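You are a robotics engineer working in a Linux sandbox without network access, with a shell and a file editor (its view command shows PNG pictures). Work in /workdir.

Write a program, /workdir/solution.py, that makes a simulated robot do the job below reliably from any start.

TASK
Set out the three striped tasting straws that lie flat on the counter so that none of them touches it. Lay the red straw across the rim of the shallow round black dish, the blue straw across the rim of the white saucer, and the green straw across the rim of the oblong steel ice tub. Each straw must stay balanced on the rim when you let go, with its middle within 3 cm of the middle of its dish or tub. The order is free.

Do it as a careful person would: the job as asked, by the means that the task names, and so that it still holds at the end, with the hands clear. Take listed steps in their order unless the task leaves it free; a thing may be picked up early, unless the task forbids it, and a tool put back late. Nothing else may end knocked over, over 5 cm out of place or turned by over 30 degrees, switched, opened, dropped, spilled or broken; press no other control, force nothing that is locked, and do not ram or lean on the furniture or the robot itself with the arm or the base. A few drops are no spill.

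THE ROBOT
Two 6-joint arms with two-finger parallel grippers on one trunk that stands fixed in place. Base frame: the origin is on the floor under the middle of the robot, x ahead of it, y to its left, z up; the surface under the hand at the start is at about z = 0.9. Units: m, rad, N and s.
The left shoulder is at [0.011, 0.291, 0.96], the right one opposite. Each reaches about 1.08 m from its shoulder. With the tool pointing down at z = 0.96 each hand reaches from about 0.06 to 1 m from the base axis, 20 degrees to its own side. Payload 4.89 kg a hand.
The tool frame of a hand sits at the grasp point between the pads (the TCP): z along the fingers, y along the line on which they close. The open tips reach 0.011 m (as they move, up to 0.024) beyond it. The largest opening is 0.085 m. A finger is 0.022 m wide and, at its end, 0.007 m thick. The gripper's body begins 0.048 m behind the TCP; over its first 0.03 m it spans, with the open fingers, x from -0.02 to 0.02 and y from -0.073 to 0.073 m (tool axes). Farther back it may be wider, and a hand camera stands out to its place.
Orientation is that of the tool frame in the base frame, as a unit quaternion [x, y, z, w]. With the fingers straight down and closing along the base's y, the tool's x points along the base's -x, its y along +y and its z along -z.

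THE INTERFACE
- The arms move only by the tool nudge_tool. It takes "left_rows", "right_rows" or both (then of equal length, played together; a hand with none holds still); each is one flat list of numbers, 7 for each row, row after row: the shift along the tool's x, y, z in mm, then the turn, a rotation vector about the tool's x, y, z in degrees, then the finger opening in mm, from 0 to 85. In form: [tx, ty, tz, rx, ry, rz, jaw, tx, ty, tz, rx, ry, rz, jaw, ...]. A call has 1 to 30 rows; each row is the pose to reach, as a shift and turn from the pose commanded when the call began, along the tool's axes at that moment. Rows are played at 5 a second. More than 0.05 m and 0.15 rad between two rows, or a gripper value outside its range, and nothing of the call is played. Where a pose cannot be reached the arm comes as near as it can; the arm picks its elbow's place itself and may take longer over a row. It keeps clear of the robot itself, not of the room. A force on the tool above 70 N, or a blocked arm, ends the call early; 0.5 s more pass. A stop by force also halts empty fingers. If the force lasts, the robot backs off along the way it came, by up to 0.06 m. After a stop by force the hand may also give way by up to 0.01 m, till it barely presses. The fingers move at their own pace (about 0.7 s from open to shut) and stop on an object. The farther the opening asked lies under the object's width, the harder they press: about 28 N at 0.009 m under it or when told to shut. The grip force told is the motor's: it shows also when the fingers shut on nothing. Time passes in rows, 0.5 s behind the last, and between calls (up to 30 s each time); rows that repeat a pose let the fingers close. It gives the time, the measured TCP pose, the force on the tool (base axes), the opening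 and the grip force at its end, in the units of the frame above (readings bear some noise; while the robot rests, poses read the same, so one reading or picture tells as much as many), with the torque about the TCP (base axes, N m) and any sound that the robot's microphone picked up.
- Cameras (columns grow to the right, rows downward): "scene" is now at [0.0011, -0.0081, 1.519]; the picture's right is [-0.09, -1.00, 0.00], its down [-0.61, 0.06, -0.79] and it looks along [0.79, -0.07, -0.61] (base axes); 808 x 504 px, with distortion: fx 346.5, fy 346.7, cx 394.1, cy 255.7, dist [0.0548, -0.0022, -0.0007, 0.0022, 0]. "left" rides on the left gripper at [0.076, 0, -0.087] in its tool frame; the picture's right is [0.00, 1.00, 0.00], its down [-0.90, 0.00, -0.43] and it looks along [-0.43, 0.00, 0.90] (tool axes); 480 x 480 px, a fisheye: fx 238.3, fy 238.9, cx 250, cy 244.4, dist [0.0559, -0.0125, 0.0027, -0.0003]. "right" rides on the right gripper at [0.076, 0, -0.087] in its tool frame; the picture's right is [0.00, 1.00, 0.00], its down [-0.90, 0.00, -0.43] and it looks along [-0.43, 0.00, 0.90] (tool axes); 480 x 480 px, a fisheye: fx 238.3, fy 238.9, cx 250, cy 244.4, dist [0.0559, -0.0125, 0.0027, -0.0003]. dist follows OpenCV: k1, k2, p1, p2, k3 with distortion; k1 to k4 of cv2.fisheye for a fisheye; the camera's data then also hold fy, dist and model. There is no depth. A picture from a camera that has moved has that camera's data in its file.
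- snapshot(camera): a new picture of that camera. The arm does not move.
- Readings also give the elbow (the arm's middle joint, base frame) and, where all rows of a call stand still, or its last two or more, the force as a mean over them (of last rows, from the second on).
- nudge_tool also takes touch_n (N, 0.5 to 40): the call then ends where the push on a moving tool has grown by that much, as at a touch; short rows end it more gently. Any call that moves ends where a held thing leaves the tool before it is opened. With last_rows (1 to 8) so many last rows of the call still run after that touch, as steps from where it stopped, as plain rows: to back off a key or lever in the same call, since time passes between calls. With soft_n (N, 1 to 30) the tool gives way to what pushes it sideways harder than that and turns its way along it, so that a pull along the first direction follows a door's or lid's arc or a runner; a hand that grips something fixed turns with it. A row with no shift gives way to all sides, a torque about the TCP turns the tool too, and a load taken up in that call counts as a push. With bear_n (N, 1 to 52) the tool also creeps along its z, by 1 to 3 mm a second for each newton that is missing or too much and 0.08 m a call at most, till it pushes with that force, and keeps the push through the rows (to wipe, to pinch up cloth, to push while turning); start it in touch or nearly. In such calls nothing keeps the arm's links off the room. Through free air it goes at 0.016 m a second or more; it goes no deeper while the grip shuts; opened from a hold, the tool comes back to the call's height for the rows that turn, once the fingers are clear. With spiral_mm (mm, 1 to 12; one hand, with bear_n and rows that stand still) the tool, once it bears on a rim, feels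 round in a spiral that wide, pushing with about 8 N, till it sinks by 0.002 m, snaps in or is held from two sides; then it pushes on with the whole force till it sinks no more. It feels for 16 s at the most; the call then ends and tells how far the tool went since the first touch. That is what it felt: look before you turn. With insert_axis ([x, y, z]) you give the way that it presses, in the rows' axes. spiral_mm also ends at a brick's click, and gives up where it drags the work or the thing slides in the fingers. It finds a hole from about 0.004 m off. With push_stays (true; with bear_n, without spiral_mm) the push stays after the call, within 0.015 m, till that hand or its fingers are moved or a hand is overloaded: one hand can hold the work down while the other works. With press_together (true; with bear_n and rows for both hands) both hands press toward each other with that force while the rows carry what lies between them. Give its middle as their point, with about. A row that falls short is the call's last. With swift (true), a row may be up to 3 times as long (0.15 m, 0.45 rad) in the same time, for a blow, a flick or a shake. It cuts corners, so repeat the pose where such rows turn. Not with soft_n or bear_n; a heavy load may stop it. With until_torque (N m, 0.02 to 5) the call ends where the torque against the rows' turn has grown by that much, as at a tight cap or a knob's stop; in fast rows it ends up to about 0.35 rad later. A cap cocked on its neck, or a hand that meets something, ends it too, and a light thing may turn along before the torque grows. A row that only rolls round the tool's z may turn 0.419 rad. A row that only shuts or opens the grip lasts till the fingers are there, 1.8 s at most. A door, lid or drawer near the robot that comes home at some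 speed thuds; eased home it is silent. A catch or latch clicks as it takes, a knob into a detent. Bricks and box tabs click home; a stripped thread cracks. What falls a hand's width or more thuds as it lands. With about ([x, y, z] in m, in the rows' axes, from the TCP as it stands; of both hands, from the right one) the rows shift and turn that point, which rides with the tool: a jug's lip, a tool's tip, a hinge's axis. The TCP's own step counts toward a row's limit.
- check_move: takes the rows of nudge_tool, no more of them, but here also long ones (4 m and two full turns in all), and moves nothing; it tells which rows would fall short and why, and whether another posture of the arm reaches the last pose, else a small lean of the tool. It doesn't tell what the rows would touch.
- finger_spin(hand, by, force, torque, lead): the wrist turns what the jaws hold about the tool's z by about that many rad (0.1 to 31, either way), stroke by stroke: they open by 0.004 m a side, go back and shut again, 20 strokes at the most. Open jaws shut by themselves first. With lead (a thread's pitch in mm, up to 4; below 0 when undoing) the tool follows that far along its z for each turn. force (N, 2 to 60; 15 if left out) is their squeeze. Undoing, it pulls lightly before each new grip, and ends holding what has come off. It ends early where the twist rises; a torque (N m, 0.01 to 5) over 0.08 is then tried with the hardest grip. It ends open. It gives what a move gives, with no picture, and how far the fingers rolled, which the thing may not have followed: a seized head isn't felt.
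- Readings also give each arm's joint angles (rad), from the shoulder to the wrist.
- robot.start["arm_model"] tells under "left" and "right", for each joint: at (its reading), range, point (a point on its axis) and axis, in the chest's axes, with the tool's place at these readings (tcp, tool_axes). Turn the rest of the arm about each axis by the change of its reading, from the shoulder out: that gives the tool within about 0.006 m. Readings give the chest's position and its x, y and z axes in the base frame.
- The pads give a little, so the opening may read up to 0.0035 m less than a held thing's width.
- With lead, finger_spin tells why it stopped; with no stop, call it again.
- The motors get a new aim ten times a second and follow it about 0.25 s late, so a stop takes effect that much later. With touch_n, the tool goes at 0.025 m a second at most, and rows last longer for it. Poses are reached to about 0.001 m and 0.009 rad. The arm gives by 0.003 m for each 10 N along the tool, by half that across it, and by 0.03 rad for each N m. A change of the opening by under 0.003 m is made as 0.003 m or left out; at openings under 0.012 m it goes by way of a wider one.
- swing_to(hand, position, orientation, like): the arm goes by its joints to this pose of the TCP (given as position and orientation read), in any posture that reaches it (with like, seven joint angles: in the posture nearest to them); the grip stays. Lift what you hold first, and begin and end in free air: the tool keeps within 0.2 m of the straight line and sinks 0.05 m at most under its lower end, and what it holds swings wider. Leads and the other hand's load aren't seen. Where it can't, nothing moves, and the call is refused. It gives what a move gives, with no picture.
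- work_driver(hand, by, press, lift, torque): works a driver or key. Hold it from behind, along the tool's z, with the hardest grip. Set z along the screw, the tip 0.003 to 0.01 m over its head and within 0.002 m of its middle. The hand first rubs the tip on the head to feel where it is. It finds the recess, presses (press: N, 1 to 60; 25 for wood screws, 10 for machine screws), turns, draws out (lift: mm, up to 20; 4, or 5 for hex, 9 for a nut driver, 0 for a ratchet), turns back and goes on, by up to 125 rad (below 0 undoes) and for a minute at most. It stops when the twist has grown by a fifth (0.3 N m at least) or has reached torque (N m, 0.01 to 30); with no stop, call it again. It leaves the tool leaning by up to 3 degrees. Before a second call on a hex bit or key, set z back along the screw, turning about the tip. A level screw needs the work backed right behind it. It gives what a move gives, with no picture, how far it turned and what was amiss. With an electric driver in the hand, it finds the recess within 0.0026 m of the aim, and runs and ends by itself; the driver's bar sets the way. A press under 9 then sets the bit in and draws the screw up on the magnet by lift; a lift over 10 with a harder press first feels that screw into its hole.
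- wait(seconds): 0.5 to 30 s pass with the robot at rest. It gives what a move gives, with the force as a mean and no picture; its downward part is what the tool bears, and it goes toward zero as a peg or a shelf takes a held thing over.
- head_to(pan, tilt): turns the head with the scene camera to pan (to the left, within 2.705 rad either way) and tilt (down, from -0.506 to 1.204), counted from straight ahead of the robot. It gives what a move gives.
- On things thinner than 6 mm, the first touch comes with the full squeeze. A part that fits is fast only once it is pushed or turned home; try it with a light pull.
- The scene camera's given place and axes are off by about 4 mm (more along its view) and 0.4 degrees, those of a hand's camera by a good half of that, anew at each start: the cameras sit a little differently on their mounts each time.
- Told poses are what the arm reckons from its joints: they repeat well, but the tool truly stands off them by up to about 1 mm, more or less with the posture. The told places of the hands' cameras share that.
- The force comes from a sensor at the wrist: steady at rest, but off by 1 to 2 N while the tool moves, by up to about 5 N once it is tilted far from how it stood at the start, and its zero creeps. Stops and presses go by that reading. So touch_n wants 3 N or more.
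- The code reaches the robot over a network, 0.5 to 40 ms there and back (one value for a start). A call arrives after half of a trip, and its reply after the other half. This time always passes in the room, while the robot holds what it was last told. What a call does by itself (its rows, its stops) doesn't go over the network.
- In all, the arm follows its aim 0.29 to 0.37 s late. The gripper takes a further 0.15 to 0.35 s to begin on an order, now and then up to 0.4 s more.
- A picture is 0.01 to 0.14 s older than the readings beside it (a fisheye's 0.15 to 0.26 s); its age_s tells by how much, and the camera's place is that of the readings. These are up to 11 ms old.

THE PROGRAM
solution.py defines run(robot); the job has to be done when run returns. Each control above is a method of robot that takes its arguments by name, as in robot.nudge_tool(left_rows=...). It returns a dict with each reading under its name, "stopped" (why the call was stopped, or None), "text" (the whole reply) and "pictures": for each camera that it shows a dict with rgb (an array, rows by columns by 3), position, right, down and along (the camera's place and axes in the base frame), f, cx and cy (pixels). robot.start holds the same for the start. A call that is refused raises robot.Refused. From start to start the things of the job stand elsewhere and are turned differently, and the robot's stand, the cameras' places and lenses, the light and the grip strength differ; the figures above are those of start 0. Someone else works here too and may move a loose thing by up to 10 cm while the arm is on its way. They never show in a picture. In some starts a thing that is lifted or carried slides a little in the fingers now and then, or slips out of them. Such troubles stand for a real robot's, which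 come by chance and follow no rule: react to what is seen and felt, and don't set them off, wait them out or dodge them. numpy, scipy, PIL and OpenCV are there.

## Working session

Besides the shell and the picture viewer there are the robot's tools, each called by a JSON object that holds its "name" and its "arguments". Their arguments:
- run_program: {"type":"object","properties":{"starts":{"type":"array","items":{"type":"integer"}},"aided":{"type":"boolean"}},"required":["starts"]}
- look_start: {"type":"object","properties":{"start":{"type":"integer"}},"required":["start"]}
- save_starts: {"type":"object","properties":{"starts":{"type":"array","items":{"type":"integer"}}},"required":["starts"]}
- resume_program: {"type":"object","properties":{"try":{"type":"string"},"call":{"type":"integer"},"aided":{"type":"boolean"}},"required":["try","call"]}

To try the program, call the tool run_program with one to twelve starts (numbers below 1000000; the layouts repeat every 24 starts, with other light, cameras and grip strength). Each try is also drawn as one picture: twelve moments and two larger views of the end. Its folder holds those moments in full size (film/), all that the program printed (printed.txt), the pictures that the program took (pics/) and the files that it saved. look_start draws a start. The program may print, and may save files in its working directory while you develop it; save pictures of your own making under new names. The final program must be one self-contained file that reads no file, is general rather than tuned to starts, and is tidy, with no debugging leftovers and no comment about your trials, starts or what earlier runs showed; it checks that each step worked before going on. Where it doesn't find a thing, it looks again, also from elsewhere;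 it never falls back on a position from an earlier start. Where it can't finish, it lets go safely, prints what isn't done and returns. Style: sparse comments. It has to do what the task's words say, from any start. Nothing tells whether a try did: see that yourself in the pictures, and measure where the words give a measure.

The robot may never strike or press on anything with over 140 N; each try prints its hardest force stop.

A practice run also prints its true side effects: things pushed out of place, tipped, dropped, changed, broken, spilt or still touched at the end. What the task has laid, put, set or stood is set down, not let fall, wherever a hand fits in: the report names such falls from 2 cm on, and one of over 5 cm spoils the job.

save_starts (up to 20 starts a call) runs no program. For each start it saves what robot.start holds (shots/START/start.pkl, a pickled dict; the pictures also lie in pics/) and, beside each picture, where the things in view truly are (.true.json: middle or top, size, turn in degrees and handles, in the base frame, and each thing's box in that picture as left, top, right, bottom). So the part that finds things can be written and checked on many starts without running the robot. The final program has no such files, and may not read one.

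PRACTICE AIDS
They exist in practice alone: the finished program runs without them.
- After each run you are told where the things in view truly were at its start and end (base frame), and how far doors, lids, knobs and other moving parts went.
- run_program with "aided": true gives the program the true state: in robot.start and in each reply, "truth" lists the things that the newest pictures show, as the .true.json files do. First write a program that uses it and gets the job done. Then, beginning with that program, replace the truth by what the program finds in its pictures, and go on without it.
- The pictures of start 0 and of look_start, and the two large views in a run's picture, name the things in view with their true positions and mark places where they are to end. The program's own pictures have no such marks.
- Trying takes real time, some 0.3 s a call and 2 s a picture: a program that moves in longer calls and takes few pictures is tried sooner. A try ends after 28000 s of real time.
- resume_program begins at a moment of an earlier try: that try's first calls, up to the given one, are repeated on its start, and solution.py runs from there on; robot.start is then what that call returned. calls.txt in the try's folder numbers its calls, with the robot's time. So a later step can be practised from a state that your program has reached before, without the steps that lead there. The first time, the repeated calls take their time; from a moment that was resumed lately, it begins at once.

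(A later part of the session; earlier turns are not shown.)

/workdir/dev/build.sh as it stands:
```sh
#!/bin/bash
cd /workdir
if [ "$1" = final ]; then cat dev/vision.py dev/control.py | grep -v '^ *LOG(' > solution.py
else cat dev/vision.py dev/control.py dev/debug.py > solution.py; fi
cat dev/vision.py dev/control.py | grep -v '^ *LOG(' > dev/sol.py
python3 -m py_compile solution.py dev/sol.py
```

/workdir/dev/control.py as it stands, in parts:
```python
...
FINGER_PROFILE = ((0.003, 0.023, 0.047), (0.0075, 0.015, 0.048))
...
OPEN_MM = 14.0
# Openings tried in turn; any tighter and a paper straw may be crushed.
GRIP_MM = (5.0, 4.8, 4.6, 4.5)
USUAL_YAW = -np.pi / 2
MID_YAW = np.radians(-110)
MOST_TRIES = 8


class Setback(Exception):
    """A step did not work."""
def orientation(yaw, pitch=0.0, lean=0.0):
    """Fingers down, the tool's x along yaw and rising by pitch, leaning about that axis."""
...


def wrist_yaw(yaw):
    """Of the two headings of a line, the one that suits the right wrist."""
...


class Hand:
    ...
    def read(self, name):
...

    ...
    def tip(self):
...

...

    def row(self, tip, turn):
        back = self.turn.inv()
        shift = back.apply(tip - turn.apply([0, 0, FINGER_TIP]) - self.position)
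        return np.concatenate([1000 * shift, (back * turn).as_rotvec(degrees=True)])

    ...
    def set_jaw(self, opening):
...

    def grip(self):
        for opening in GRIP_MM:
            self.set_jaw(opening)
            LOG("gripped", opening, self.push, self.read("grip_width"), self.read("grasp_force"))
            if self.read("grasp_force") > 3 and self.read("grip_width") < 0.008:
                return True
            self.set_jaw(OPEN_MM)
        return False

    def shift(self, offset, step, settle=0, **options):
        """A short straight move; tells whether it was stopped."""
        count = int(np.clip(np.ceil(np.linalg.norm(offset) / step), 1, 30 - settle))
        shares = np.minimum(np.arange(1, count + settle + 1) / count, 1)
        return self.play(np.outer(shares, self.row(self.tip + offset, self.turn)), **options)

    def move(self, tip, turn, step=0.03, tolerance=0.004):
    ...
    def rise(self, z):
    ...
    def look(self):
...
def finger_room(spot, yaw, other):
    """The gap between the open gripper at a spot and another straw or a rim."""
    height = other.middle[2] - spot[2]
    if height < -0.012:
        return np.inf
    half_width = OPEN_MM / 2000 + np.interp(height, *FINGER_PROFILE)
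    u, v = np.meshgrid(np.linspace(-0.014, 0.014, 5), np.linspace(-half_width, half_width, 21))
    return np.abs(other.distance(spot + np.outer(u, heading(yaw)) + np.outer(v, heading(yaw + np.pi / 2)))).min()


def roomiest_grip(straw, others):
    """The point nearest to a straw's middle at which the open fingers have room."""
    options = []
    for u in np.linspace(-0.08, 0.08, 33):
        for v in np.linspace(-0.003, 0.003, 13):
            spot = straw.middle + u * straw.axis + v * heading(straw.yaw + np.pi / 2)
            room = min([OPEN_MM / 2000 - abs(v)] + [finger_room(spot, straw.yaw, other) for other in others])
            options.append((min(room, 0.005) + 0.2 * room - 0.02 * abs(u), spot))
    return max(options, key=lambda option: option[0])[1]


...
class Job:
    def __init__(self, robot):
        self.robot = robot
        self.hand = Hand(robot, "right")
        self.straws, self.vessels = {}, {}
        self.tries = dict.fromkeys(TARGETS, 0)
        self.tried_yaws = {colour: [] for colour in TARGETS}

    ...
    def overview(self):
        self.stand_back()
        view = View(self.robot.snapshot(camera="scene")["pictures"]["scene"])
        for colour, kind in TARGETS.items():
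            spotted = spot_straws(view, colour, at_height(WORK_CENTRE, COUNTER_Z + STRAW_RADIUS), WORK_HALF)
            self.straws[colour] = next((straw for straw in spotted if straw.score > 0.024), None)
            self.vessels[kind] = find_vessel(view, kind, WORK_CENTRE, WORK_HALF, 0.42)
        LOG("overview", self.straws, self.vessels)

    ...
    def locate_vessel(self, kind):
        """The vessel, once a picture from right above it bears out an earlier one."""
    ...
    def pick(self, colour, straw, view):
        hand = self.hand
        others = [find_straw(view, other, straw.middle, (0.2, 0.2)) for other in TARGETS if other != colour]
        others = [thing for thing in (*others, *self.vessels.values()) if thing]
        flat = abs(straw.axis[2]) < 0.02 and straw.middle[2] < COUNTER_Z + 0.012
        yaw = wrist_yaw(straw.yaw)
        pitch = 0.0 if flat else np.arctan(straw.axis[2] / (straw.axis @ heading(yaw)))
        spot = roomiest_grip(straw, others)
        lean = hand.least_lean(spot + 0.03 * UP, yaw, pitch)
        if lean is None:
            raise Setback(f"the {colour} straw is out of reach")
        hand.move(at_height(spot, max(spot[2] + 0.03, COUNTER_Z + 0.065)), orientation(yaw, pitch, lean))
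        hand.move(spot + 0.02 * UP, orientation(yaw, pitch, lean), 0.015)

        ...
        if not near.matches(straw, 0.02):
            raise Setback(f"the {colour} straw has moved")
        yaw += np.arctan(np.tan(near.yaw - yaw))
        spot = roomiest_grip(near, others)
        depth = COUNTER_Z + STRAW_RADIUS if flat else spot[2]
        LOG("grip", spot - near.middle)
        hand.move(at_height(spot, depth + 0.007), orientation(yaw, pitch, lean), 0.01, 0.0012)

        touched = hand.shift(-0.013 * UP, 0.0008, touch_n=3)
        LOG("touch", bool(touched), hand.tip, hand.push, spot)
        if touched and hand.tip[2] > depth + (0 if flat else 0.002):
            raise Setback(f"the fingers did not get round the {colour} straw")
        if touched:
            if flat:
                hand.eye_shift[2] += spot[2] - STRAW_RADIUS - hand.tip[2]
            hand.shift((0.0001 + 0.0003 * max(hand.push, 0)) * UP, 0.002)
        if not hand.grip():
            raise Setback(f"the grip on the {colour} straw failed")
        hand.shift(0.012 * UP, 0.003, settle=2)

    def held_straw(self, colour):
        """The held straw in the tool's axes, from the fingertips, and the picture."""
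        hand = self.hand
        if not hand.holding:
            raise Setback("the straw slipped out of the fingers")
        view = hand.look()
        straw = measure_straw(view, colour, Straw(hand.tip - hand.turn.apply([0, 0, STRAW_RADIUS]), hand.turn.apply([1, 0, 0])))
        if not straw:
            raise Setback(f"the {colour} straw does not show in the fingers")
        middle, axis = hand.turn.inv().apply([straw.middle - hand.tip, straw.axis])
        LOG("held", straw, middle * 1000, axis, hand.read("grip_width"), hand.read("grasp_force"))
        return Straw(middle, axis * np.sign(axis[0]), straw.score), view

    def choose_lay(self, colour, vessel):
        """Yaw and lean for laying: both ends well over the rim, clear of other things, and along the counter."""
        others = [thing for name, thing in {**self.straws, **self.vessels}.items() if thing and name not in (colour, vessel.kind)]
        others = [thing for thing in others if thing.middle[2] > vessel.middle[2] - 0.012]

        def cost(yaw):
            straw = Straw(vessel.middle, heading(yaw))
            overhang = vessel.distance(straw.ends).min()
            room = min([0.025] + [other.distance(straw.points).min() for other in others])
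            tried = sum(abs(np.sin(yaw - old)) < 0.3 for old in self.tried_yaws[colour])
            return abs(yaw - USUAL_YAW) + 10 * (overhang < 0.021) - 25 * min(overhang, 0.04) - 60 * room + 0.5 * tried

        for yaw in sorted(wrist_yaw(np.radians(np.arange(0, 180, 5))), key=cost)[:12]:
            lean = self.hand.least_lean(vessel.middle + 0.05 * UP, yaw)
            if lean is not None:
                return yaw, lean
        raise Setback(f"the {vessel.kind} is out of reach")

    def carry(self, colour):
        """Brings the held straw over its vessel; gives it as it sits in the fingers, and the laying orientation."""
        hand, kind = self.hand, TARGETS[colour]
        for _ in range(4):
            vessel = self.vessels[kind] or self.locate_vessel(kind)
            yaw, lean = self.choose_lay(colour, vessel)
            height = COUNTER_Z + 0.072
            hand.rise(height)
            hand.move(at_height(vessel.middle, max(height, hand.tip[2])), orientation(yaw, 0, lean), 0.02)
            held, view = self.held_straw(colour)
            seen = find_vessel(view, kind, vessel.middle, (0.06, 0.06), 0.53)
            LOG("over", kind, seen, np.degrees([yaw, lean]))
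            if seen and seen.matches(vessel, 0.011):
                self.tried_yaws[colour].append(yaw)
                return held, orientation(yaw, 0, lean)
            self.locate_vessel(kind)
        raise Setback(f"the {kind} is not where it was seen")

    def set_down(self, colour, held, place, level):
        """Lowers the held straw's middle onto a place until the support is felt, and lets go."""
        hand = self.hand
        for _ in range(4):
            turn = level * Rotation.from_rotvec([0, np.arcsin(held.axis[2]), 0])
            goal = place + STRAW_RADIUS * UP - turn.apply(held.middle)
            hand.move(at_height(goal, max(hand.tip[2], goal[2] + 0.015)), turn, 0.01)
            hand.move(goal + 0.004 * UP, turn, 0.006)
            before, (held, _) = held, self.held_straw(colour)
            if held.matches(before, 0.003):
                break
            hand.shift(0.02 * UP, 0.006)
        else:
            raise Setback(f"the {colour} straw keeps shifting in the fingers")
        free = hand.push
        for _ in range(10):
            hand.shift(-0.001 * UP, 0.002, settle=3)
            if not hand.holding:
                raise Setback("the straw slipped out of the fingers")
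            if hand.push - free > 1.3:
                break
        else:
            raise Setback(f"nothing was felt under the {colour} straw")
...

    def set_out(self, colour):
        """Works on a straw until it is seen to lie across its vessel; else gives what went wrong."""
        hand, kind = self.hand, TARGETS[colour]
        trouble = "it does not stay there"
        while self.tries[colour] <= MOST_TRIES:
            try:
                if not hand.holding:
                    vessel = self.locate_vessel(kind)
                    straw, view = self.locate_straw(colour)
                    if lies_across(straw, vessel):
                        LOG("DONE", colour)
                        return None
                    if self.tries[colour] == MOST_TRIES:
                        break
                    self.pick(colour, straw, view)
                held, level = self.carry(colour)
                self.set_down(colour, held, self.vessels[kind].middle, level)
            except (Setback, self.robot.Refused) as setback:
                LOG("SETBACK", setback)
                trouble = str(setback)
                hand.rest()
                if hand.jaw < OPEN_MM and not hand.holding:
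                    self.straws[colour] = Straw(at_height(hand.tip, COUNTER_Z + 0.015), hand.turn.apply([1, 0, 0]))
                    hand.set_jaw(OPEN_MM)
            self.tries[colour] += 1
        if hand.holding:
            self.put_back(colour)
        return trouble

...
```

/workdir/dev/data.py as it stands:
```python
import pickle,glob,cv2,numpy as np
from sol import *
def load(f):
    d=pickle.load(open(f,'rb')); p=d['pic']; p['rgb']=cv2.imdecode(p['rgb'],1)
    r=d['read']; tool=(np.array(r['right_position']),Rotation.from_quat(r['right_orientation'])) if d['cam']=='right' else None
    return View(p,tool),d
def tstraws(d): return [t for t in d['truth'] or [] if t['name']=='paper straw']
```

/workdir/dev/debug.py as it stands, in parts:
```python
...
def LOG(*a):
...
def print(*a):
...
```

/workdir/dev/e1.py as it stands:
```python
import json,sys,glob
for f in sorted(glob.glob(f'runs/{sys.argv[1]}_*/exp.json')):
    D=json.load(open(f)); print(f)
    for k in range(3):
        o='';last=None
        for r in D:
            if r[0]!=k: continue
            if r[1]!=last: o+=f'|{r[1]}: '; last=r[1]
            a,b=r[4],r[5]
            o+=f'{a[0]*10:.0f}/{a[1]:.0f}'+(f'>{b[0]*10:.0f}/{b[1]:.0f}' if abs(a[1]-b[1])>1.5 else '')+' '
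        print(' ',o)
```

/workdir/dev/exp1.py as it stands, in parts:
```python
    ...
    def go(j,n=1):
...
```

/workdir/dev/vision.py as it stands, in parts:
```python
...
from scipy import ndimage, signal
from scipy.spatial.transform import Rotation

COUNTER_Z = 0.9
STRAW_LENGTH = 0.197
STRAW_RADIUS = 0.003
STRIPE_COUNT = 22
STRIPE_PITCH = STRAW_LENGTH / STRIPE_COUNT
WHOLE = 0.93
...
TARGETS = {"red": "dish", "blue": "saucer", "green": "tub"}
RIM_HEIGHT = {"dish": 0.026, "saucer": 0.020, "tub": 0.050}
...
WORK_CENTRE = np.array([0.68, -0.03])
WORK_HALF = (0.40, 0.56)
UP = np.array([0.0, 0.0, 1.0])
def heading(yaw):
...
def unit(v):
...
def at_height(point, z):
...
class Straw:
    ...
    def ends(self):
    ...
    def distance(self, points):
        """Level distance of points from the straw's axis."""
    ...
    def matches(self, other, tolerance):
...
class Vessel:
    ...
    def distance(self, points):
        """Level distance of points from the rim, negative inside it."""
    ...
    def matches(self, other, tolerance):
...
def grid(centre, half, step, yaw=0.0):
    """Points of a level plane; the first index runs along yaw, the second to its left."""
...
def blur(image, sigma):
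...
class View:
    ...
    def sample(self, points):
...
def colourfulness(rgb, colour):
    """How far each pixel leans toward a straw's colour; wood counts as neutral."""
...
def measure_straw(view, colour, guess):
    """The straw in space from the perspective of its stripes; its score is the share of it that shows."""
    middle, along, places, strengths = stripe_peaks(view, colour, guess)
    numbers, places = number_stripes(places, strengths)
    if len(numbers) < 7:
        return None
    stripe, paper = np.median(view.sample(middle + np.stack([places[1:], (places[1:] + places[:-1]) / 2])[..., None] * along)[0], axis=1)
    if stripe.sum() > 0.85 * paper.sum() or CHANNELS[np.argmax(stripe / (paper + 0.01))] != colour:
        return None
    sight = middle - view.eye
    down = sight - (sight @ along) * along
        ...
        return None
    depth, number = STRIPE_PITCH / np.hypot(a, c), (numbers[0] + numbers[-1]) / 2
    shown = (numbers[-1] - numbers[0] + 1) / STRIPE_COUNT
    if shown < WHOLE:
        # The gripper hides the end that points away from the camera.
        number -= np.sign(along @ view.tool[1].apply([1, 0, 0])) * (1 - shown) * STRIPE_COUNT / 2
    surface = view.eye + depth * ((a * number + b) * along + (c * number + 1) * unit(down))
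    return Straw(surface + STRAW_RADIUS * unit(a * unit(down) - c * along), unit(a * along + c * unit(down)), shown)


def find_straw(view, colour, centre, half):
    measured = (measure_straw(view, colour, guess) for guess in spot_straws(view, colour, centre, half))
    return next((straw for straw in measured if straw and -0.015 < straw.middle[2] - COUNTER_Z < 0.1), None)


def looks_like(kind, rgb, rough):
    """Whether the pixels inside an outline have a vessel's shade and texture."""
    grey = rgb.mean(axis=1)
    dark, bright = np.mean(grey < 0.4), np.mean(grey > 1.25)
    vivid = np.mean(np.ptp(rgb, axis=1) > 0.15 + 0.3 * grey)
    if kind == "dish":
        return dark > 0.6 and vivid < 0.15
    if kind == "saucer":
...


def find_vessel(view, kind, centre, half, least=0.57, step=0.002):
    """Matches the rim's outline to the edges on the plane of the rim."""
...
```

{"name": "run_program", "arguments": {"starts": [14,8,11], "aided": true}}

```text
start 14: the program ran to its end; ended at 506 s after 353 calls; force stops 0; side effects: none; picture: runs/012_start14/film.png
truly, at the start (base frame, m): paper straw middle [0.492, 0.082, 0.903], turned -90.0 degrees; rimming dish middle [0.854, 0.116, 0.913], turned 165.0 degrees; paper straw middle [0.553, 0.031, 0.903], turned -90.0 degrees; saucer middle [0.768, -0.152, 0.91], turned -109.0 degrees; paper straw middle [0.638, -0.214, 0.903], turned -90.0 degrees; ice tub middle [0.591, 0.229, 0.925], turned -174.0 degrees; ice cube middle [0.545, 0.244, 0.917], turned 172.0 degrees; ice cube middle [0.549, 0.205, 0.917], turned 173.0 degrees; ice cube middle [0.589, 0.249, 0.917], turned -164.0 degrees; ice cube middle [0.593, 0.209, 0.917], turned -171.0 degrees; ice cube middle [0.633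, 0.253, 0.917], turned -174.0 degrees; ice cube middle [0.637, 0.213, 0.917], turned -166.0 degrees; sponge middle [0.61, -0.4, 0.916]; sugar sachet middle [0.72, 0.265, 0.939]; sweetener sachet middle [0.728, 0.265, 0.94]; sugar sachet middle [0.719, 0.312, 0.936]
truly, at the end (base frame, m): paper straw middle [0.493, 0.082, 0.903], turned -91.0 degrees; rimming dish middle [0.854, 0.116, 0.913], turned 165.0 degrees; paper straw middle [0.553, 0.031, 0.903], turned -89.0 degrees; saucer middle [0.75, -0.205, 0.91], turned -99.0 degrees; paper straw middle [0.638, -0.214, 0.903], turned -91.0 degrees; ice tub middle [0.591, 0.229, 0.925], turned -174.0 degrees; sponge middle [0.61, -0.4, 0.916]; top counter drawer middle [0.647, -0.031, 0.761], slid to 0.0 (shut 0.0, open 0.4); kitchen scale tare button middle [0.764, -0.515, 0.919], slid to -0.0 (shut 0.0, open 0.002); kitchen scale middle [0.85, -0.46, 0.909], turned -90.0 degrees; stemless glass middle [0.566, 0.87, 0.959], turned -43.0 degrees; stemless glass middle [0.643, 0.701, 0.959], turned 67.0 degrees; coaster middle [0.6, -0.58, 0.909], turned -70.0 degrees; coaster middle [0.6, -0.58, 0.903], turned -90.0 degrees; stemless glass middle [0.64, 0.61, 0.959], turned -58.0 degrees; stemless glass middle [0.638, 0.787, 0.959], turned -168.0 degrees
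truly, parts that move: top counter drawer slides from 0 (shut) to 400 (open) mm: 0 at the start, 0 to 0 on the way, 0 at the end; kitchen scale tare button slides from 0 (shut) to 2 (open) mm: -0 at the start, -0 to -0 on the way, -0 at the end
[0.0, 23.3, 1.6, -1.1]

start 8: the program ran to its end; ended at 493 s after 355 calls; force stops 0; side effects: none; picture: runs/012_start8/film.png
truly, at the start (base frame, m): paper straw middle [0.431, 0.041, 0.903], turned -90.0 degrees; rimming dish middle [0.761, 0.01, 0.913], turned 49.0 degrees; paper straw middle [0.561, -0.038, 0.903], turned -90.0 degrees; saucer middle [0.712, -0.199, 0.91], turned 175.0 degrees; paper straw middle [0.488, -0.2, 0.903], turned -90.0 degrees; ice tub middle [0.464, 0.247, 0.925], turned 115.0 degrees; sugar sachet middle [0.67, 0.215, 0.939]; sweetener sachet middle [0.678, 0.215, 0.94]; ice cube middle [0.501, 0.216, 0.917], turned 115.0 degrees; sugar sachet middle [0.669, 0.262, 0.936]; sugar sachet middle [0.678, 0.262, 0.936]; ice cube middle [0.465, 0.199, 0.917], turned 123.0 degrees; ice cube middle [0.482, 0.255, 0.917], turned 126.0 degrees; sugar sachet middle [0.67, 0.309, 0.939]; sweetener sachet middle [0.678, 0.309, 0.94]; ice cube middle [0.446, 0.238, 0.917], turned 119.0 degrees
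truly, at the end (base frame, m): paper straw middle [0.432, 0.041, 0.903], turned -91.0 degrees; rimming dish middle [0.761, 0.01, 0.913], turned 49.0 degrees; paper straw middle [0.562, -0.038, 0.903], turned -88.0 degrees; saucer middle [0.712, -0.199, 0.91], turned 175.0 degrees; paper straw middle [0.488, -0.2, 0.903], turned -91.0 degrees; ice tub middle [0.464, 0.247, 0.925], turned 115.0 degrees; sponge middle [0.56, -0.45, 0.916]; top counter drawer middle [0.597, -0.081, 0.761], slid to 0.0 (shut 0.0, open 0.4); stemless glass middle [0.593, 0.651, 0.959], turned 67.0 degrees; stemless glass middle [0.588, 0.737, 0.959], turned -168.0 degrees; stemless glass middle [0.59, 0.56, 0.959], turned -58.0 degrees; stemless glass middle [0.595, 0.473, 0.959], turned 177.0 degrees; stemless glass middle [0.676, 0.654, 0.959], turned 114.0 degrees; stemless glass middle [0.672, 0.743, 0.959], turned -121.0 degrees; ice cube middle [0.465, 0.199, 0.917], turned 123.0 degrees; stemless glass middle [0.674, 0.569, 0.959], turned -11.0 degrees
truly, parts that move: top counter drawer slides from 0 (shut) to 400 (open) mm: 0 at the start, 0 to 0 on the way, 0 at the end
[0.0, 27.0, 1.6, -0.7]

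start 11: the program ran to its end; ended at 473 s after 354 calls; force stops 0; side effects: none; picture: runs/012_start11/film.png
truly, at the start (base frame, m): paper straw middle [0.484, -0.117, 0.903], turned -90.0 degrees; rimming dish middle [0.831, 0.069, 0.913], turned -163.0 degrees; paper straw middle [0.512, -0.132, 0.903], turned -90.0 degrees; saucer middle [0.757, -0.261, 0.91], turned 134.0 degrees; paper straw middle [0.592, -0.268, 0.903], turned -90.0 degrees; ice tub middle [0.523, 0.143, 0.925], turned 153.0 degrees; sponge middle [0.61, -0.45, 0.916]; ice cube middle [0.475, 0.145, 0.917], turned 141.0 degrees; ice cube middle [0.514, 0.125, 0.917], turned 156.0 degrees; ice cube middle [0.493, 0.181, 0.917], turned 139.0 degrees; ice cube middle [0.532, 0.161, 0.917], turned 163.0 degrees; ice cube middle [0.553, 0.105, 0.917], turned 161.0 degrees; ice cube middle [0.571, 0.141, 0.917], turned 153.0 degrees; kitchen scale tare button middle [0.764, -0.565, 0.919], slid to -0.0 (shut 0.0, open 0.002); coaster middle [0.6, -0.63, 0.909], turned -70.0 degrees; coaster middle [0.6, -0.63, 0.903], turned -90.0 degrees
truly, at the end (base frame, m): paper straw middle [0.485, -0.117, 0.903], turned -91.0 degrees; rimming dish middle [0.831, 0.069, 0.913], turned -163.0 degrees; paper straw middle [0.513, -0.132, 0.903], turned -88.0 degrees; saucer middle [0.757, -0.261, 0.91], turned 134.0 degrees; paper straw middle [0.591, -0.268, 0.903], turned -91.0 degrees; ice tub middle [0.523, 0.143, 0.925], turned 153.0 degrees; sponge middle [0.61, -0.45, 0.916]; top counter drawer middle [0.647, -0.081, 0.761], slid to 0.0 (shut 0.0, open 0.4); stemless glass middle [0.566, 0.82, 0.959], turned -43.0 degrees; kitchen scale tare button middle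 [0.764, -0.565, 0.919], slid to -0.0 (shut 0.0, open 0.002); kitchen scale middle [0.85, -0.51, 0.909], turned -90.0 degrees; coaster middle [0.6, -0.63, 0.909], turned -70.0 degrees; coaster middle [0.6, -0.63, 0.903], turned -90.0 degrees; stemless glass middle [0.638, 0.737, 0.959], turned -168.0 degrees; stemless glass middle [0.642, 0.652, 0.959], turned 67.0 degrees; ice cube middle [0.553, 0.105, 0.917], turned 161.0 degrees
truly, parts that move: kitchen scale tare button slides from 0 (shut) to 2 (open) mm: -0 at the start, -0 to -0 on the way, -0 at the end; top counter drawer slides from 0 (shut) to 400 (open) mm: 0 at the start, 0 to 0 on the way, 0 at the end
[0.0, 18.1, 1.8, -0.6]
```

```bash
cd /workdir; python3 dev/e1.py 012
```

```text
runs/012_start11/exp.json
  |4.3: 61/2 57/3 57/4 53/3 53/3 53/3 53/3 53/3 |4.5: 57/4 53/3 57/4 53/3 57/3 57/4 57/4 57/3 
  |4.5: 57/4 57/3 57/3 57/3 53/3 57/3 57/3 53/4 53/4 53/4 57/3 57/4 
  |4.7: 57/3 57/3 57/3 |4.6: 57/3 57/3 53/4 |4.5: 57/3 57/3 57/3 |4.4: 57/3 57/3 57/3 |4.3: 57/3 57/3 57/3 |4.2: 57/3 57/3 53/3 
runs/012_start14/exp.json
  |4.3: 57/5 53/4 53/5 53/4 53/4 53/5 53/4 53/4 |4.5: 53/5 53/5 53/4 53/5 53/5 53/5 53/5 53/4 
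  |4.5: 57/5 57/5 53/4 53/5 53/5 53/4 53/5 53/4 53/5 53/5 53/5 53/4 
  |4.7: 57/5 53/5 53/4 |4.6: 53/5 53/4 53/4 |4.5: 53/4 53/4 53/4 |4.4: 53/4 53/5 53/4 |4.3: 53/5 53/5 53/5 |4.2: 53/5 53/4 53/5 
runs/012_start8/exp.json
  |4.3: 55/5 53/5 53/6 53/5 53/5 53/5 53/5 53/5 |4.5: 53/5 53/5 53/6 53/5 53/6 53/5 53/5 53/6 
  |4.5: 55/5 53/6 53/5 53/6 53/5 53/6 53/5 53/5 53/5 53/6 53/5 53/6 
  |4.7: 55/6 53/6 53/6 |4.6: 53/6 53/6 53/6 |4.5: 53/6 53/5 53/6 |4.4: 53/5 53/6 53/6 |4.3: 53/5 53/5 53/5 |4.2: 53/6 53/6 53/6 
```

```bash
cd /workdir/dev; cat > c7.py <<'E'
from data import *
import re
N={"dish": "rimming dish", "saucer": "saucer", "tub": "ice tub"}
def bare(view,centre,yaw):
    rgb,seen=view.sample(grid(centre,(0.012,0.016),0.001,yaw))
    shade=np.log(blur(rgb,2)+0.15)[seen]
    return np.ptp(shade,axis=0).max() if seen.any() else 9, np.abs(shade.mean(0)-.05).max()
ims=[]
for r in sorted(glob.glob('../runs/008_*')):
    done=set()
    for l in open(r+'/log.txt'):
        m=re.search(r'p(\d+) vessel (\w+) V\[(\S+) (\S+) y(\d+)',l)
        if not m or m[2] in done: continue
        done.add(m[2]); v,d=load(r+'/s%03d.pkl'%int(m[1])); c=np.array([float(m[3]),float(m[4]),.9+RIM_HEIGHT[m[2]]])
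        im=np.clip(v.sample(grid(c,(.15,.15),.0012))[0]*150,0,255).astype(np.uint8).copy()
        for a in np.radians(np.arange(0,360,15)):
            p=.0985*heading(a); s,t=bare(v,c+p,a)
            cv2.putText(im,'%d'%min(s*100,99),(int(125+p[1]/.0012*1.15)-7,int(125+p[0]/.0012*1.15)+3),0,.33,(0,255,0) if s<.25 and t<.4 else (255,255,0) if s<.25 else (255,0,0),1)
        ims.append((m[2],im))
cv2.imwrite('t.png',np.vstack([np.hstack([i for k,i in ims if k==n]) for n in N])[...,::-1])
E
python3 c7.py
```

```text
/workdir/dev/c7.py:7: RuntimeWarning: Mean of empty slice.
  return np.ptp(shade,axis=0).max() if seen.any() else 9, np.abs(shade.mean(0)-.05).max()
numpy/_core/_methods.py:136: RuntimeWarning: invalid value encountered in divide
  ret = um.true_divide(
```

View /workdir/dev/t.png

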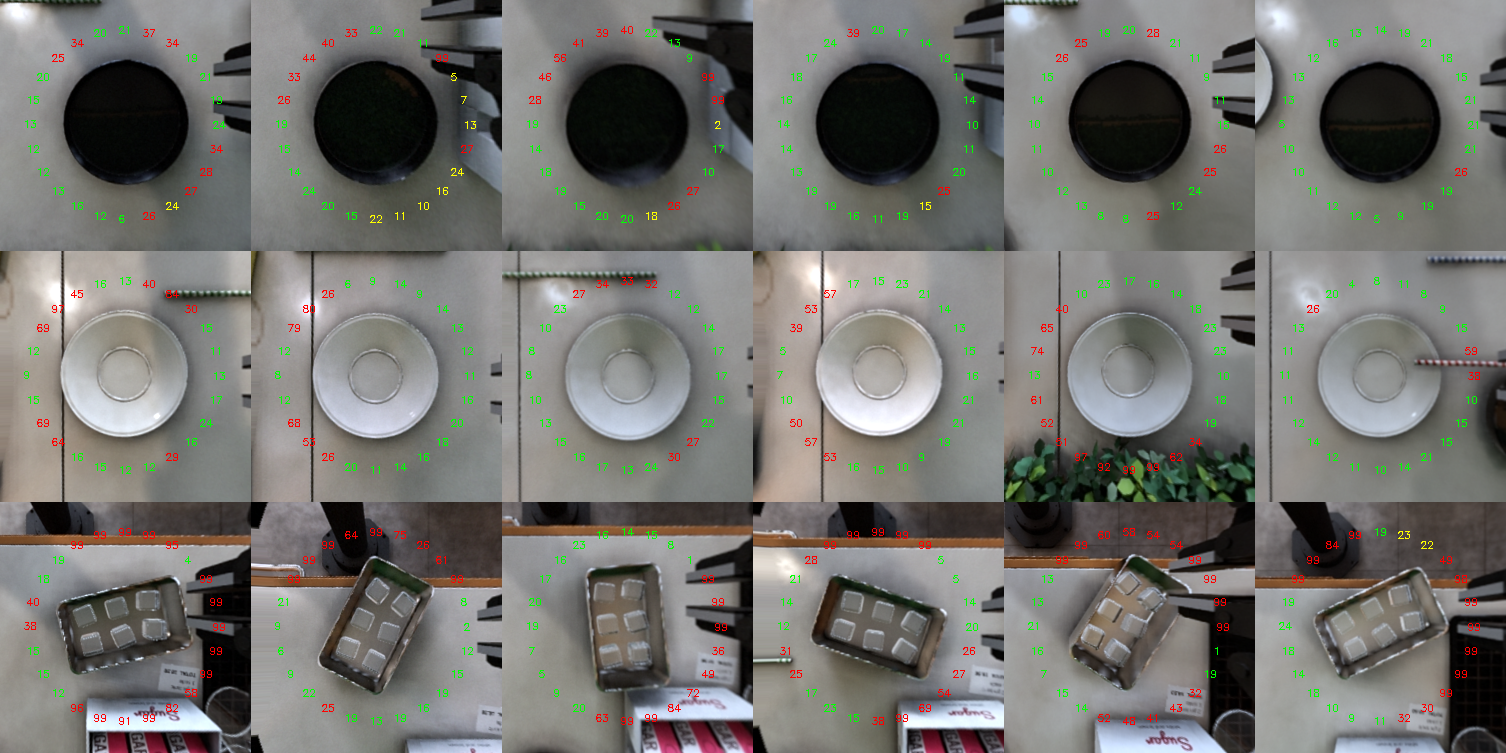

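```bash
cd /workdir/dev; python3 - <<'E'
s=open('vision.py').read()
old=s[s.index("    depth, number = STRIPE_PITCH"):s.index("def find_straw(")]
new='''    depth, number = STRIPE_PITCH / np.hypot(a, c), (numbers[0] + numbers[-1]) / 2
    surface = view.eye + depth * ((a * number + b) * along + (c * number + 1) * unit(down))
    centre, axis = surface + STRAW_RADIUS * unit(a * unit(down) - c * along), unit(a * along + c * unit(down))
    return complete_straw(view, Straw(centre, axis, (numbers[-1] - numbers[0] + 1) / STRIPE_COUNT), guess)


def complete_straw(view, part, guess):
    """Adds the missing length at the end that runs out of sight, else as the guess has it."""
    if part.score > WHOLE:
        return part
    slack = (1 - part.score) * STRAW_LENGTH / 2
    beyond = np.outer([-1, 1], part.axis) * (STRAW_LENGTH / 2 - slack + 2 * STRIPE_PITCH)
    behind, ahead = view.sample(part.middle + beyond[None])[1][0]
    if behind == ahead:
        shift = np.clip((guess.middle - part.middle) @ part.axis, -slack, slack)
    else:
        shift = slack if behind else -slack
    return Straw(part.middle + shift * part.axis, part.axis, part.score)


'''
s=s.replace(old,new)
s=s.replace('''def looks_like(''','''def spot_sachets(view):
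    """Points on the sachets in the sugar caddy, which stands higher than any rim."""
    points = grid(at_height(WORK_CENTRE, COUNTER_Z + 0.075), WORK_HALF, 0.005)
    rgb, seen = view.sample(points)
    return points[ndimage.binary_opening(seen & (colourfulness(rgb, "red") > 0.4), np.ones((3, 3)))]


def looks_like(''')
s=s.replace("from scipy.spatial.transform","from scipy.spatial.distance import cdist\nfrom scipy.spatial.transform")
open('vision.py','w').write(s)

s=open('control.py').read()
s=s.replace('''# Openings tried in turn; any tighter and a paper straw may be crushed.
GRIP_MM = (5.0, 4.8, 4.6, 4.5)
''','''# A light touch centres the straw; the grip then stays gentle, as shut fingers would crush the paper.
TOUCH_MM, GRIP_MM = 5.7, 4.5
''')
old=s[s.index("    def grip(self):"):s.index("    def shift(self, offset")]
s=s.replace(old,'''    def grip(self):
        for opening in (TOUCH_MM, OPEN_MM, GRIP_MM):
            self.set_jaw(opening)
            LOG("gripped", opening, self.push, self.read("grip_width"), self.read("grasp_force"))
        if not self.holding or self.read("grip_width") > 0.008:
            self.set_jaw(OPEN_MM)
        return self.holding

''')
s=s.replace("MOST_TRIES = 8\n","CARRY_Z = COUNTER_Z + 0.068\nMOST_TRIES = 8\n")
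old=s[s.index("    if height < -0.012:"):s.index("def roomiest_grip")]
s=s.replace(old,'''    half_width = OPEN_MM / 2000 + np.interp(height, *FINGER_PROFILE)
    u, v = np.meshgrid(np.linspace(-0.014, 0.014, 5), np.linspace(-half_width, half_width, 21))
    gap = np.abs(other.distance(spot + np.outer(u, heading(yaw)) + np.outer(v, heading(yaw + np.pi / 2)))).min()
    return max(gap, -height)


''')
s=s.replace('''        flat = abs(straw.axis[2]) < 0.02 and straw.middle[2] < COUNTER_Z + 0.012
''','''        level = abs(straw.axis[2]) < 0.02
        flat = level and straw.middle[2] < COUNTER_Z + 0.012
        if level and not flat:
            others = [thing for thing in others if isinstance(thing, Straw) or thing.middle[2] > straw.middle[2] + 0.005]
''')
s=s.replace("touched = hand.shift(-0.013 * UP, 0.0008, touch_n=3)","touched = hand.shift(-(0.013 if flat else 0.012) * UP, 0.0008, touch_n=3)")
s=s.replace('''        hand.shift(0.012 * UP, 0.003, settle=2)
''','''        self.held = hand.to_tool(near)
        hand.shift(0.012 * UP, 0.003, settle=2)
''')
old=s[s.index("    def held_straw("):s.index("    def choose_lay(")]
s=s.replace(old,'''    def check_hold(self, colour):
        """Measures anew how the straw sits in the fingers; gives the picture."""
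        hand = self.hand
        if not hand.holding:
            raise Setback("the straw slipped out of the fingers")
        view = hand.look()
        straw = measure_straw(view, colour, hand.from_tool(Straw(self.held.middle * (1, 0, 1), np.array([1.0, 0, 0]))))
        if not straw:
            raise Setback(f"the {colour} straw does not show in the fingers")
        self.held = hand.to_tool(straw)
        LOG("held", straw, self.held.middle * 1000, self.held.axis, hand.read("grip_width"), hand.read("grasp_force"))
        return view

''')
s=s.replace('''    def row(self, tip, turn):''','''    def to_tool(self, straw):
        middle, axis = self.turn.inv().apply([straw.middle - self.tip, straw.axis])
        return Straw(middle, axis * np.sign(axis[0]))

    def from_tool(self, straw):
        return Straw(self.tip + self.turn.apply(straw.middle), self.turn.apply(straw.axis))

    def row(self, tip, turn):''')
s=s.replace('''            room = min([0.025] + [other.distance(straw.points).min() for other in others])
''','''            room = cdist(self.sachets[:, :2], straw.ends[:, :2]).min(initial=1) - 0.03
            room = min([0.025, room] + [other.distance(straw.points).min() for other in others])
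''')
s=s.replace('''        LOG("overview", self.straws''','''        self.sachets = spot_sachets(view)
        LOG("overview", self.straws''')
s=s.replace('''        self.tries = dict''','''        self.sachets = np.empty((0, 3))
        self.held = None
        self.tries = dict''')
old=s[s.index("    def carry("):s.index("    def set_out(")]
s=s.replace(old,'''    def carry(self, colour):
        """Brings the held straw over its vessel; gives the orientation in which to lay it."""
        hand, kind = self.hand, TARGETS[colour]
        hand.rise(CARRY_Z)
        for _ in range(4):
            vessel = self.vessels[kind] or self.locate_vessel(kind)
            yaw, lean = self.choose_lay(colour, vessel)
            turn = orientation(yaw, 0, lean)
            hand.move(at_height(vessel.middle - turn.apply(self.held.middle), hand.tip[2]), turn, 0.02)
            seen = find_vessel(self.check_hold(colour), kind, vessel.middle, (0.06, 0.06), 0.53)
            LOG("over", kind, seen, np.degrees([yaw, lean]))
            if seen and seen.matches(vessel, 0.011):
                self.tried_yaws[colour].append(yaw)
                return turn
            self.locate_vessel(kind)
        raise Setback(f"the {kind} is not where it was seen")

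    def set_down(self, colour, place, level):
        """Lowers the held straw's middle onto a place until the support is felt, and lets go."""
        hand = self.hand
        for _ in range(4):
            held = self.held
            turn = level * Rotation.from_rotvec([0, np.arcsin(held.axis[2]), 0])
            goal = place + STRAW_RADIUS * UP - turn.apply(held.middle)
            hand.move(at_height(goal, max(hand.tip[2], goal[2] + 0.015)), turn, 0.01)
            hand.move(goal + 0.004 * UP, turn, 0.006)
            self.check_hold(colour)
            if self.held.matches(held, 0.004):
                break
            hand.shift(0.015 * UP, 0.006)
        else:
            raise Setback(f"the {colour} straw keeps shifting in the fingers")
        free = hand.push
        for _ in range(10):
            hand.shift(-0.001 * UP, 0.002, settle=3)
            if not hand.holding:
                raise Setback("the straw slipped out of the fingers")
            if hand.push - free > 1.3:
                break
        else:
            raise Setback(f"nothing was felt under the {colour} straw")
        LOG("rim", hand.tip[2] - goal[2], hand.push - free)
        self.straws[colour] = hand.from_tool(self.held)
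        hand.set_jaw(OPEN_MM)
        hand.shift(turn.apply([0, 0, -0.012]), 0.002)

    def put_back(self, colour):
        """Returns the held straw to where it was picked up."""
        hand, origin = self.hand, self.straws[colour]
        turn = orientation(wrist_yaw(origin.yaw))
        goal = origin.middle - turn.apply(self.held.middle)
        with suppress(Setback):
            hand.rise(CARRY_Z)
            hand.move(at_height(goal, hand.tip[2]), turn, 0.02)
        hand.shift((goal[2] + 0.002 - hand.tip[2]) * UP, 0.003, touch_n=3)
        hand.set_jaw(OPEN_MM)

''')
s=s.replace('''                held, level = self.carry(colour)
                self.set_down(colour, held, self.vessels[kind].middle, level)
''','''                level = self.carry(colour)
                self.set_down(colour, self.vessels[kind].middle, level)
''')
open('control.py','w').write(s)
E
./build.sh; cat > c8.py <<'E'
from data import *
for r in sorted(glob.glob('../runs/00[458]_*')):
    v,d=load(r+'/s001.pkl'); p=spot_sachets(v)
    sa=np.array([t['centre'] for t in d['truth'] if 'sachet' in t['name']])
    print(r[-8:],len(p),p.min(0)[:2].round(3),p.max(0)[:2].round(3),sa.min(0)[:2] if len(sa) else '')
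E
python3 c8.py
```

```text
4_start1 342 [0.725 0.205] [0.975 0.33 ] 
4_start9 352 [0.68  0.155] [0.93  0.275] 
_start14 312 [0.675 0.25 ] [0.92  0.375] 
5_start2 347 [0.68  0.165] [0.93  0.285] 
5_start3 297 [0.625 0.245] [0.86 0.37] 
5_start4 304 [0.685 0.26 ] [0.93 0.39] 
5_start5 317 [0.685 0.155] [0.93  0.275] 
5_start6 286 [0.675 0.16 ] [0.91 0.28] 
_start10 301 [0.64 0.21] [0.885 0.335] 
_start11 348 [0.69 0.21] [0.94  0.335] 
_start14 304 [0.675 0.25 ] [0.92  0.375] 
8_start6 281 [0.675 0.16 ] [0.91 0.28] 
8_start7 297 [0.685 0.255] [0.93 0.38] 
8_start8 294 [0.635 0.21 ] [0.87 0.33] 
```

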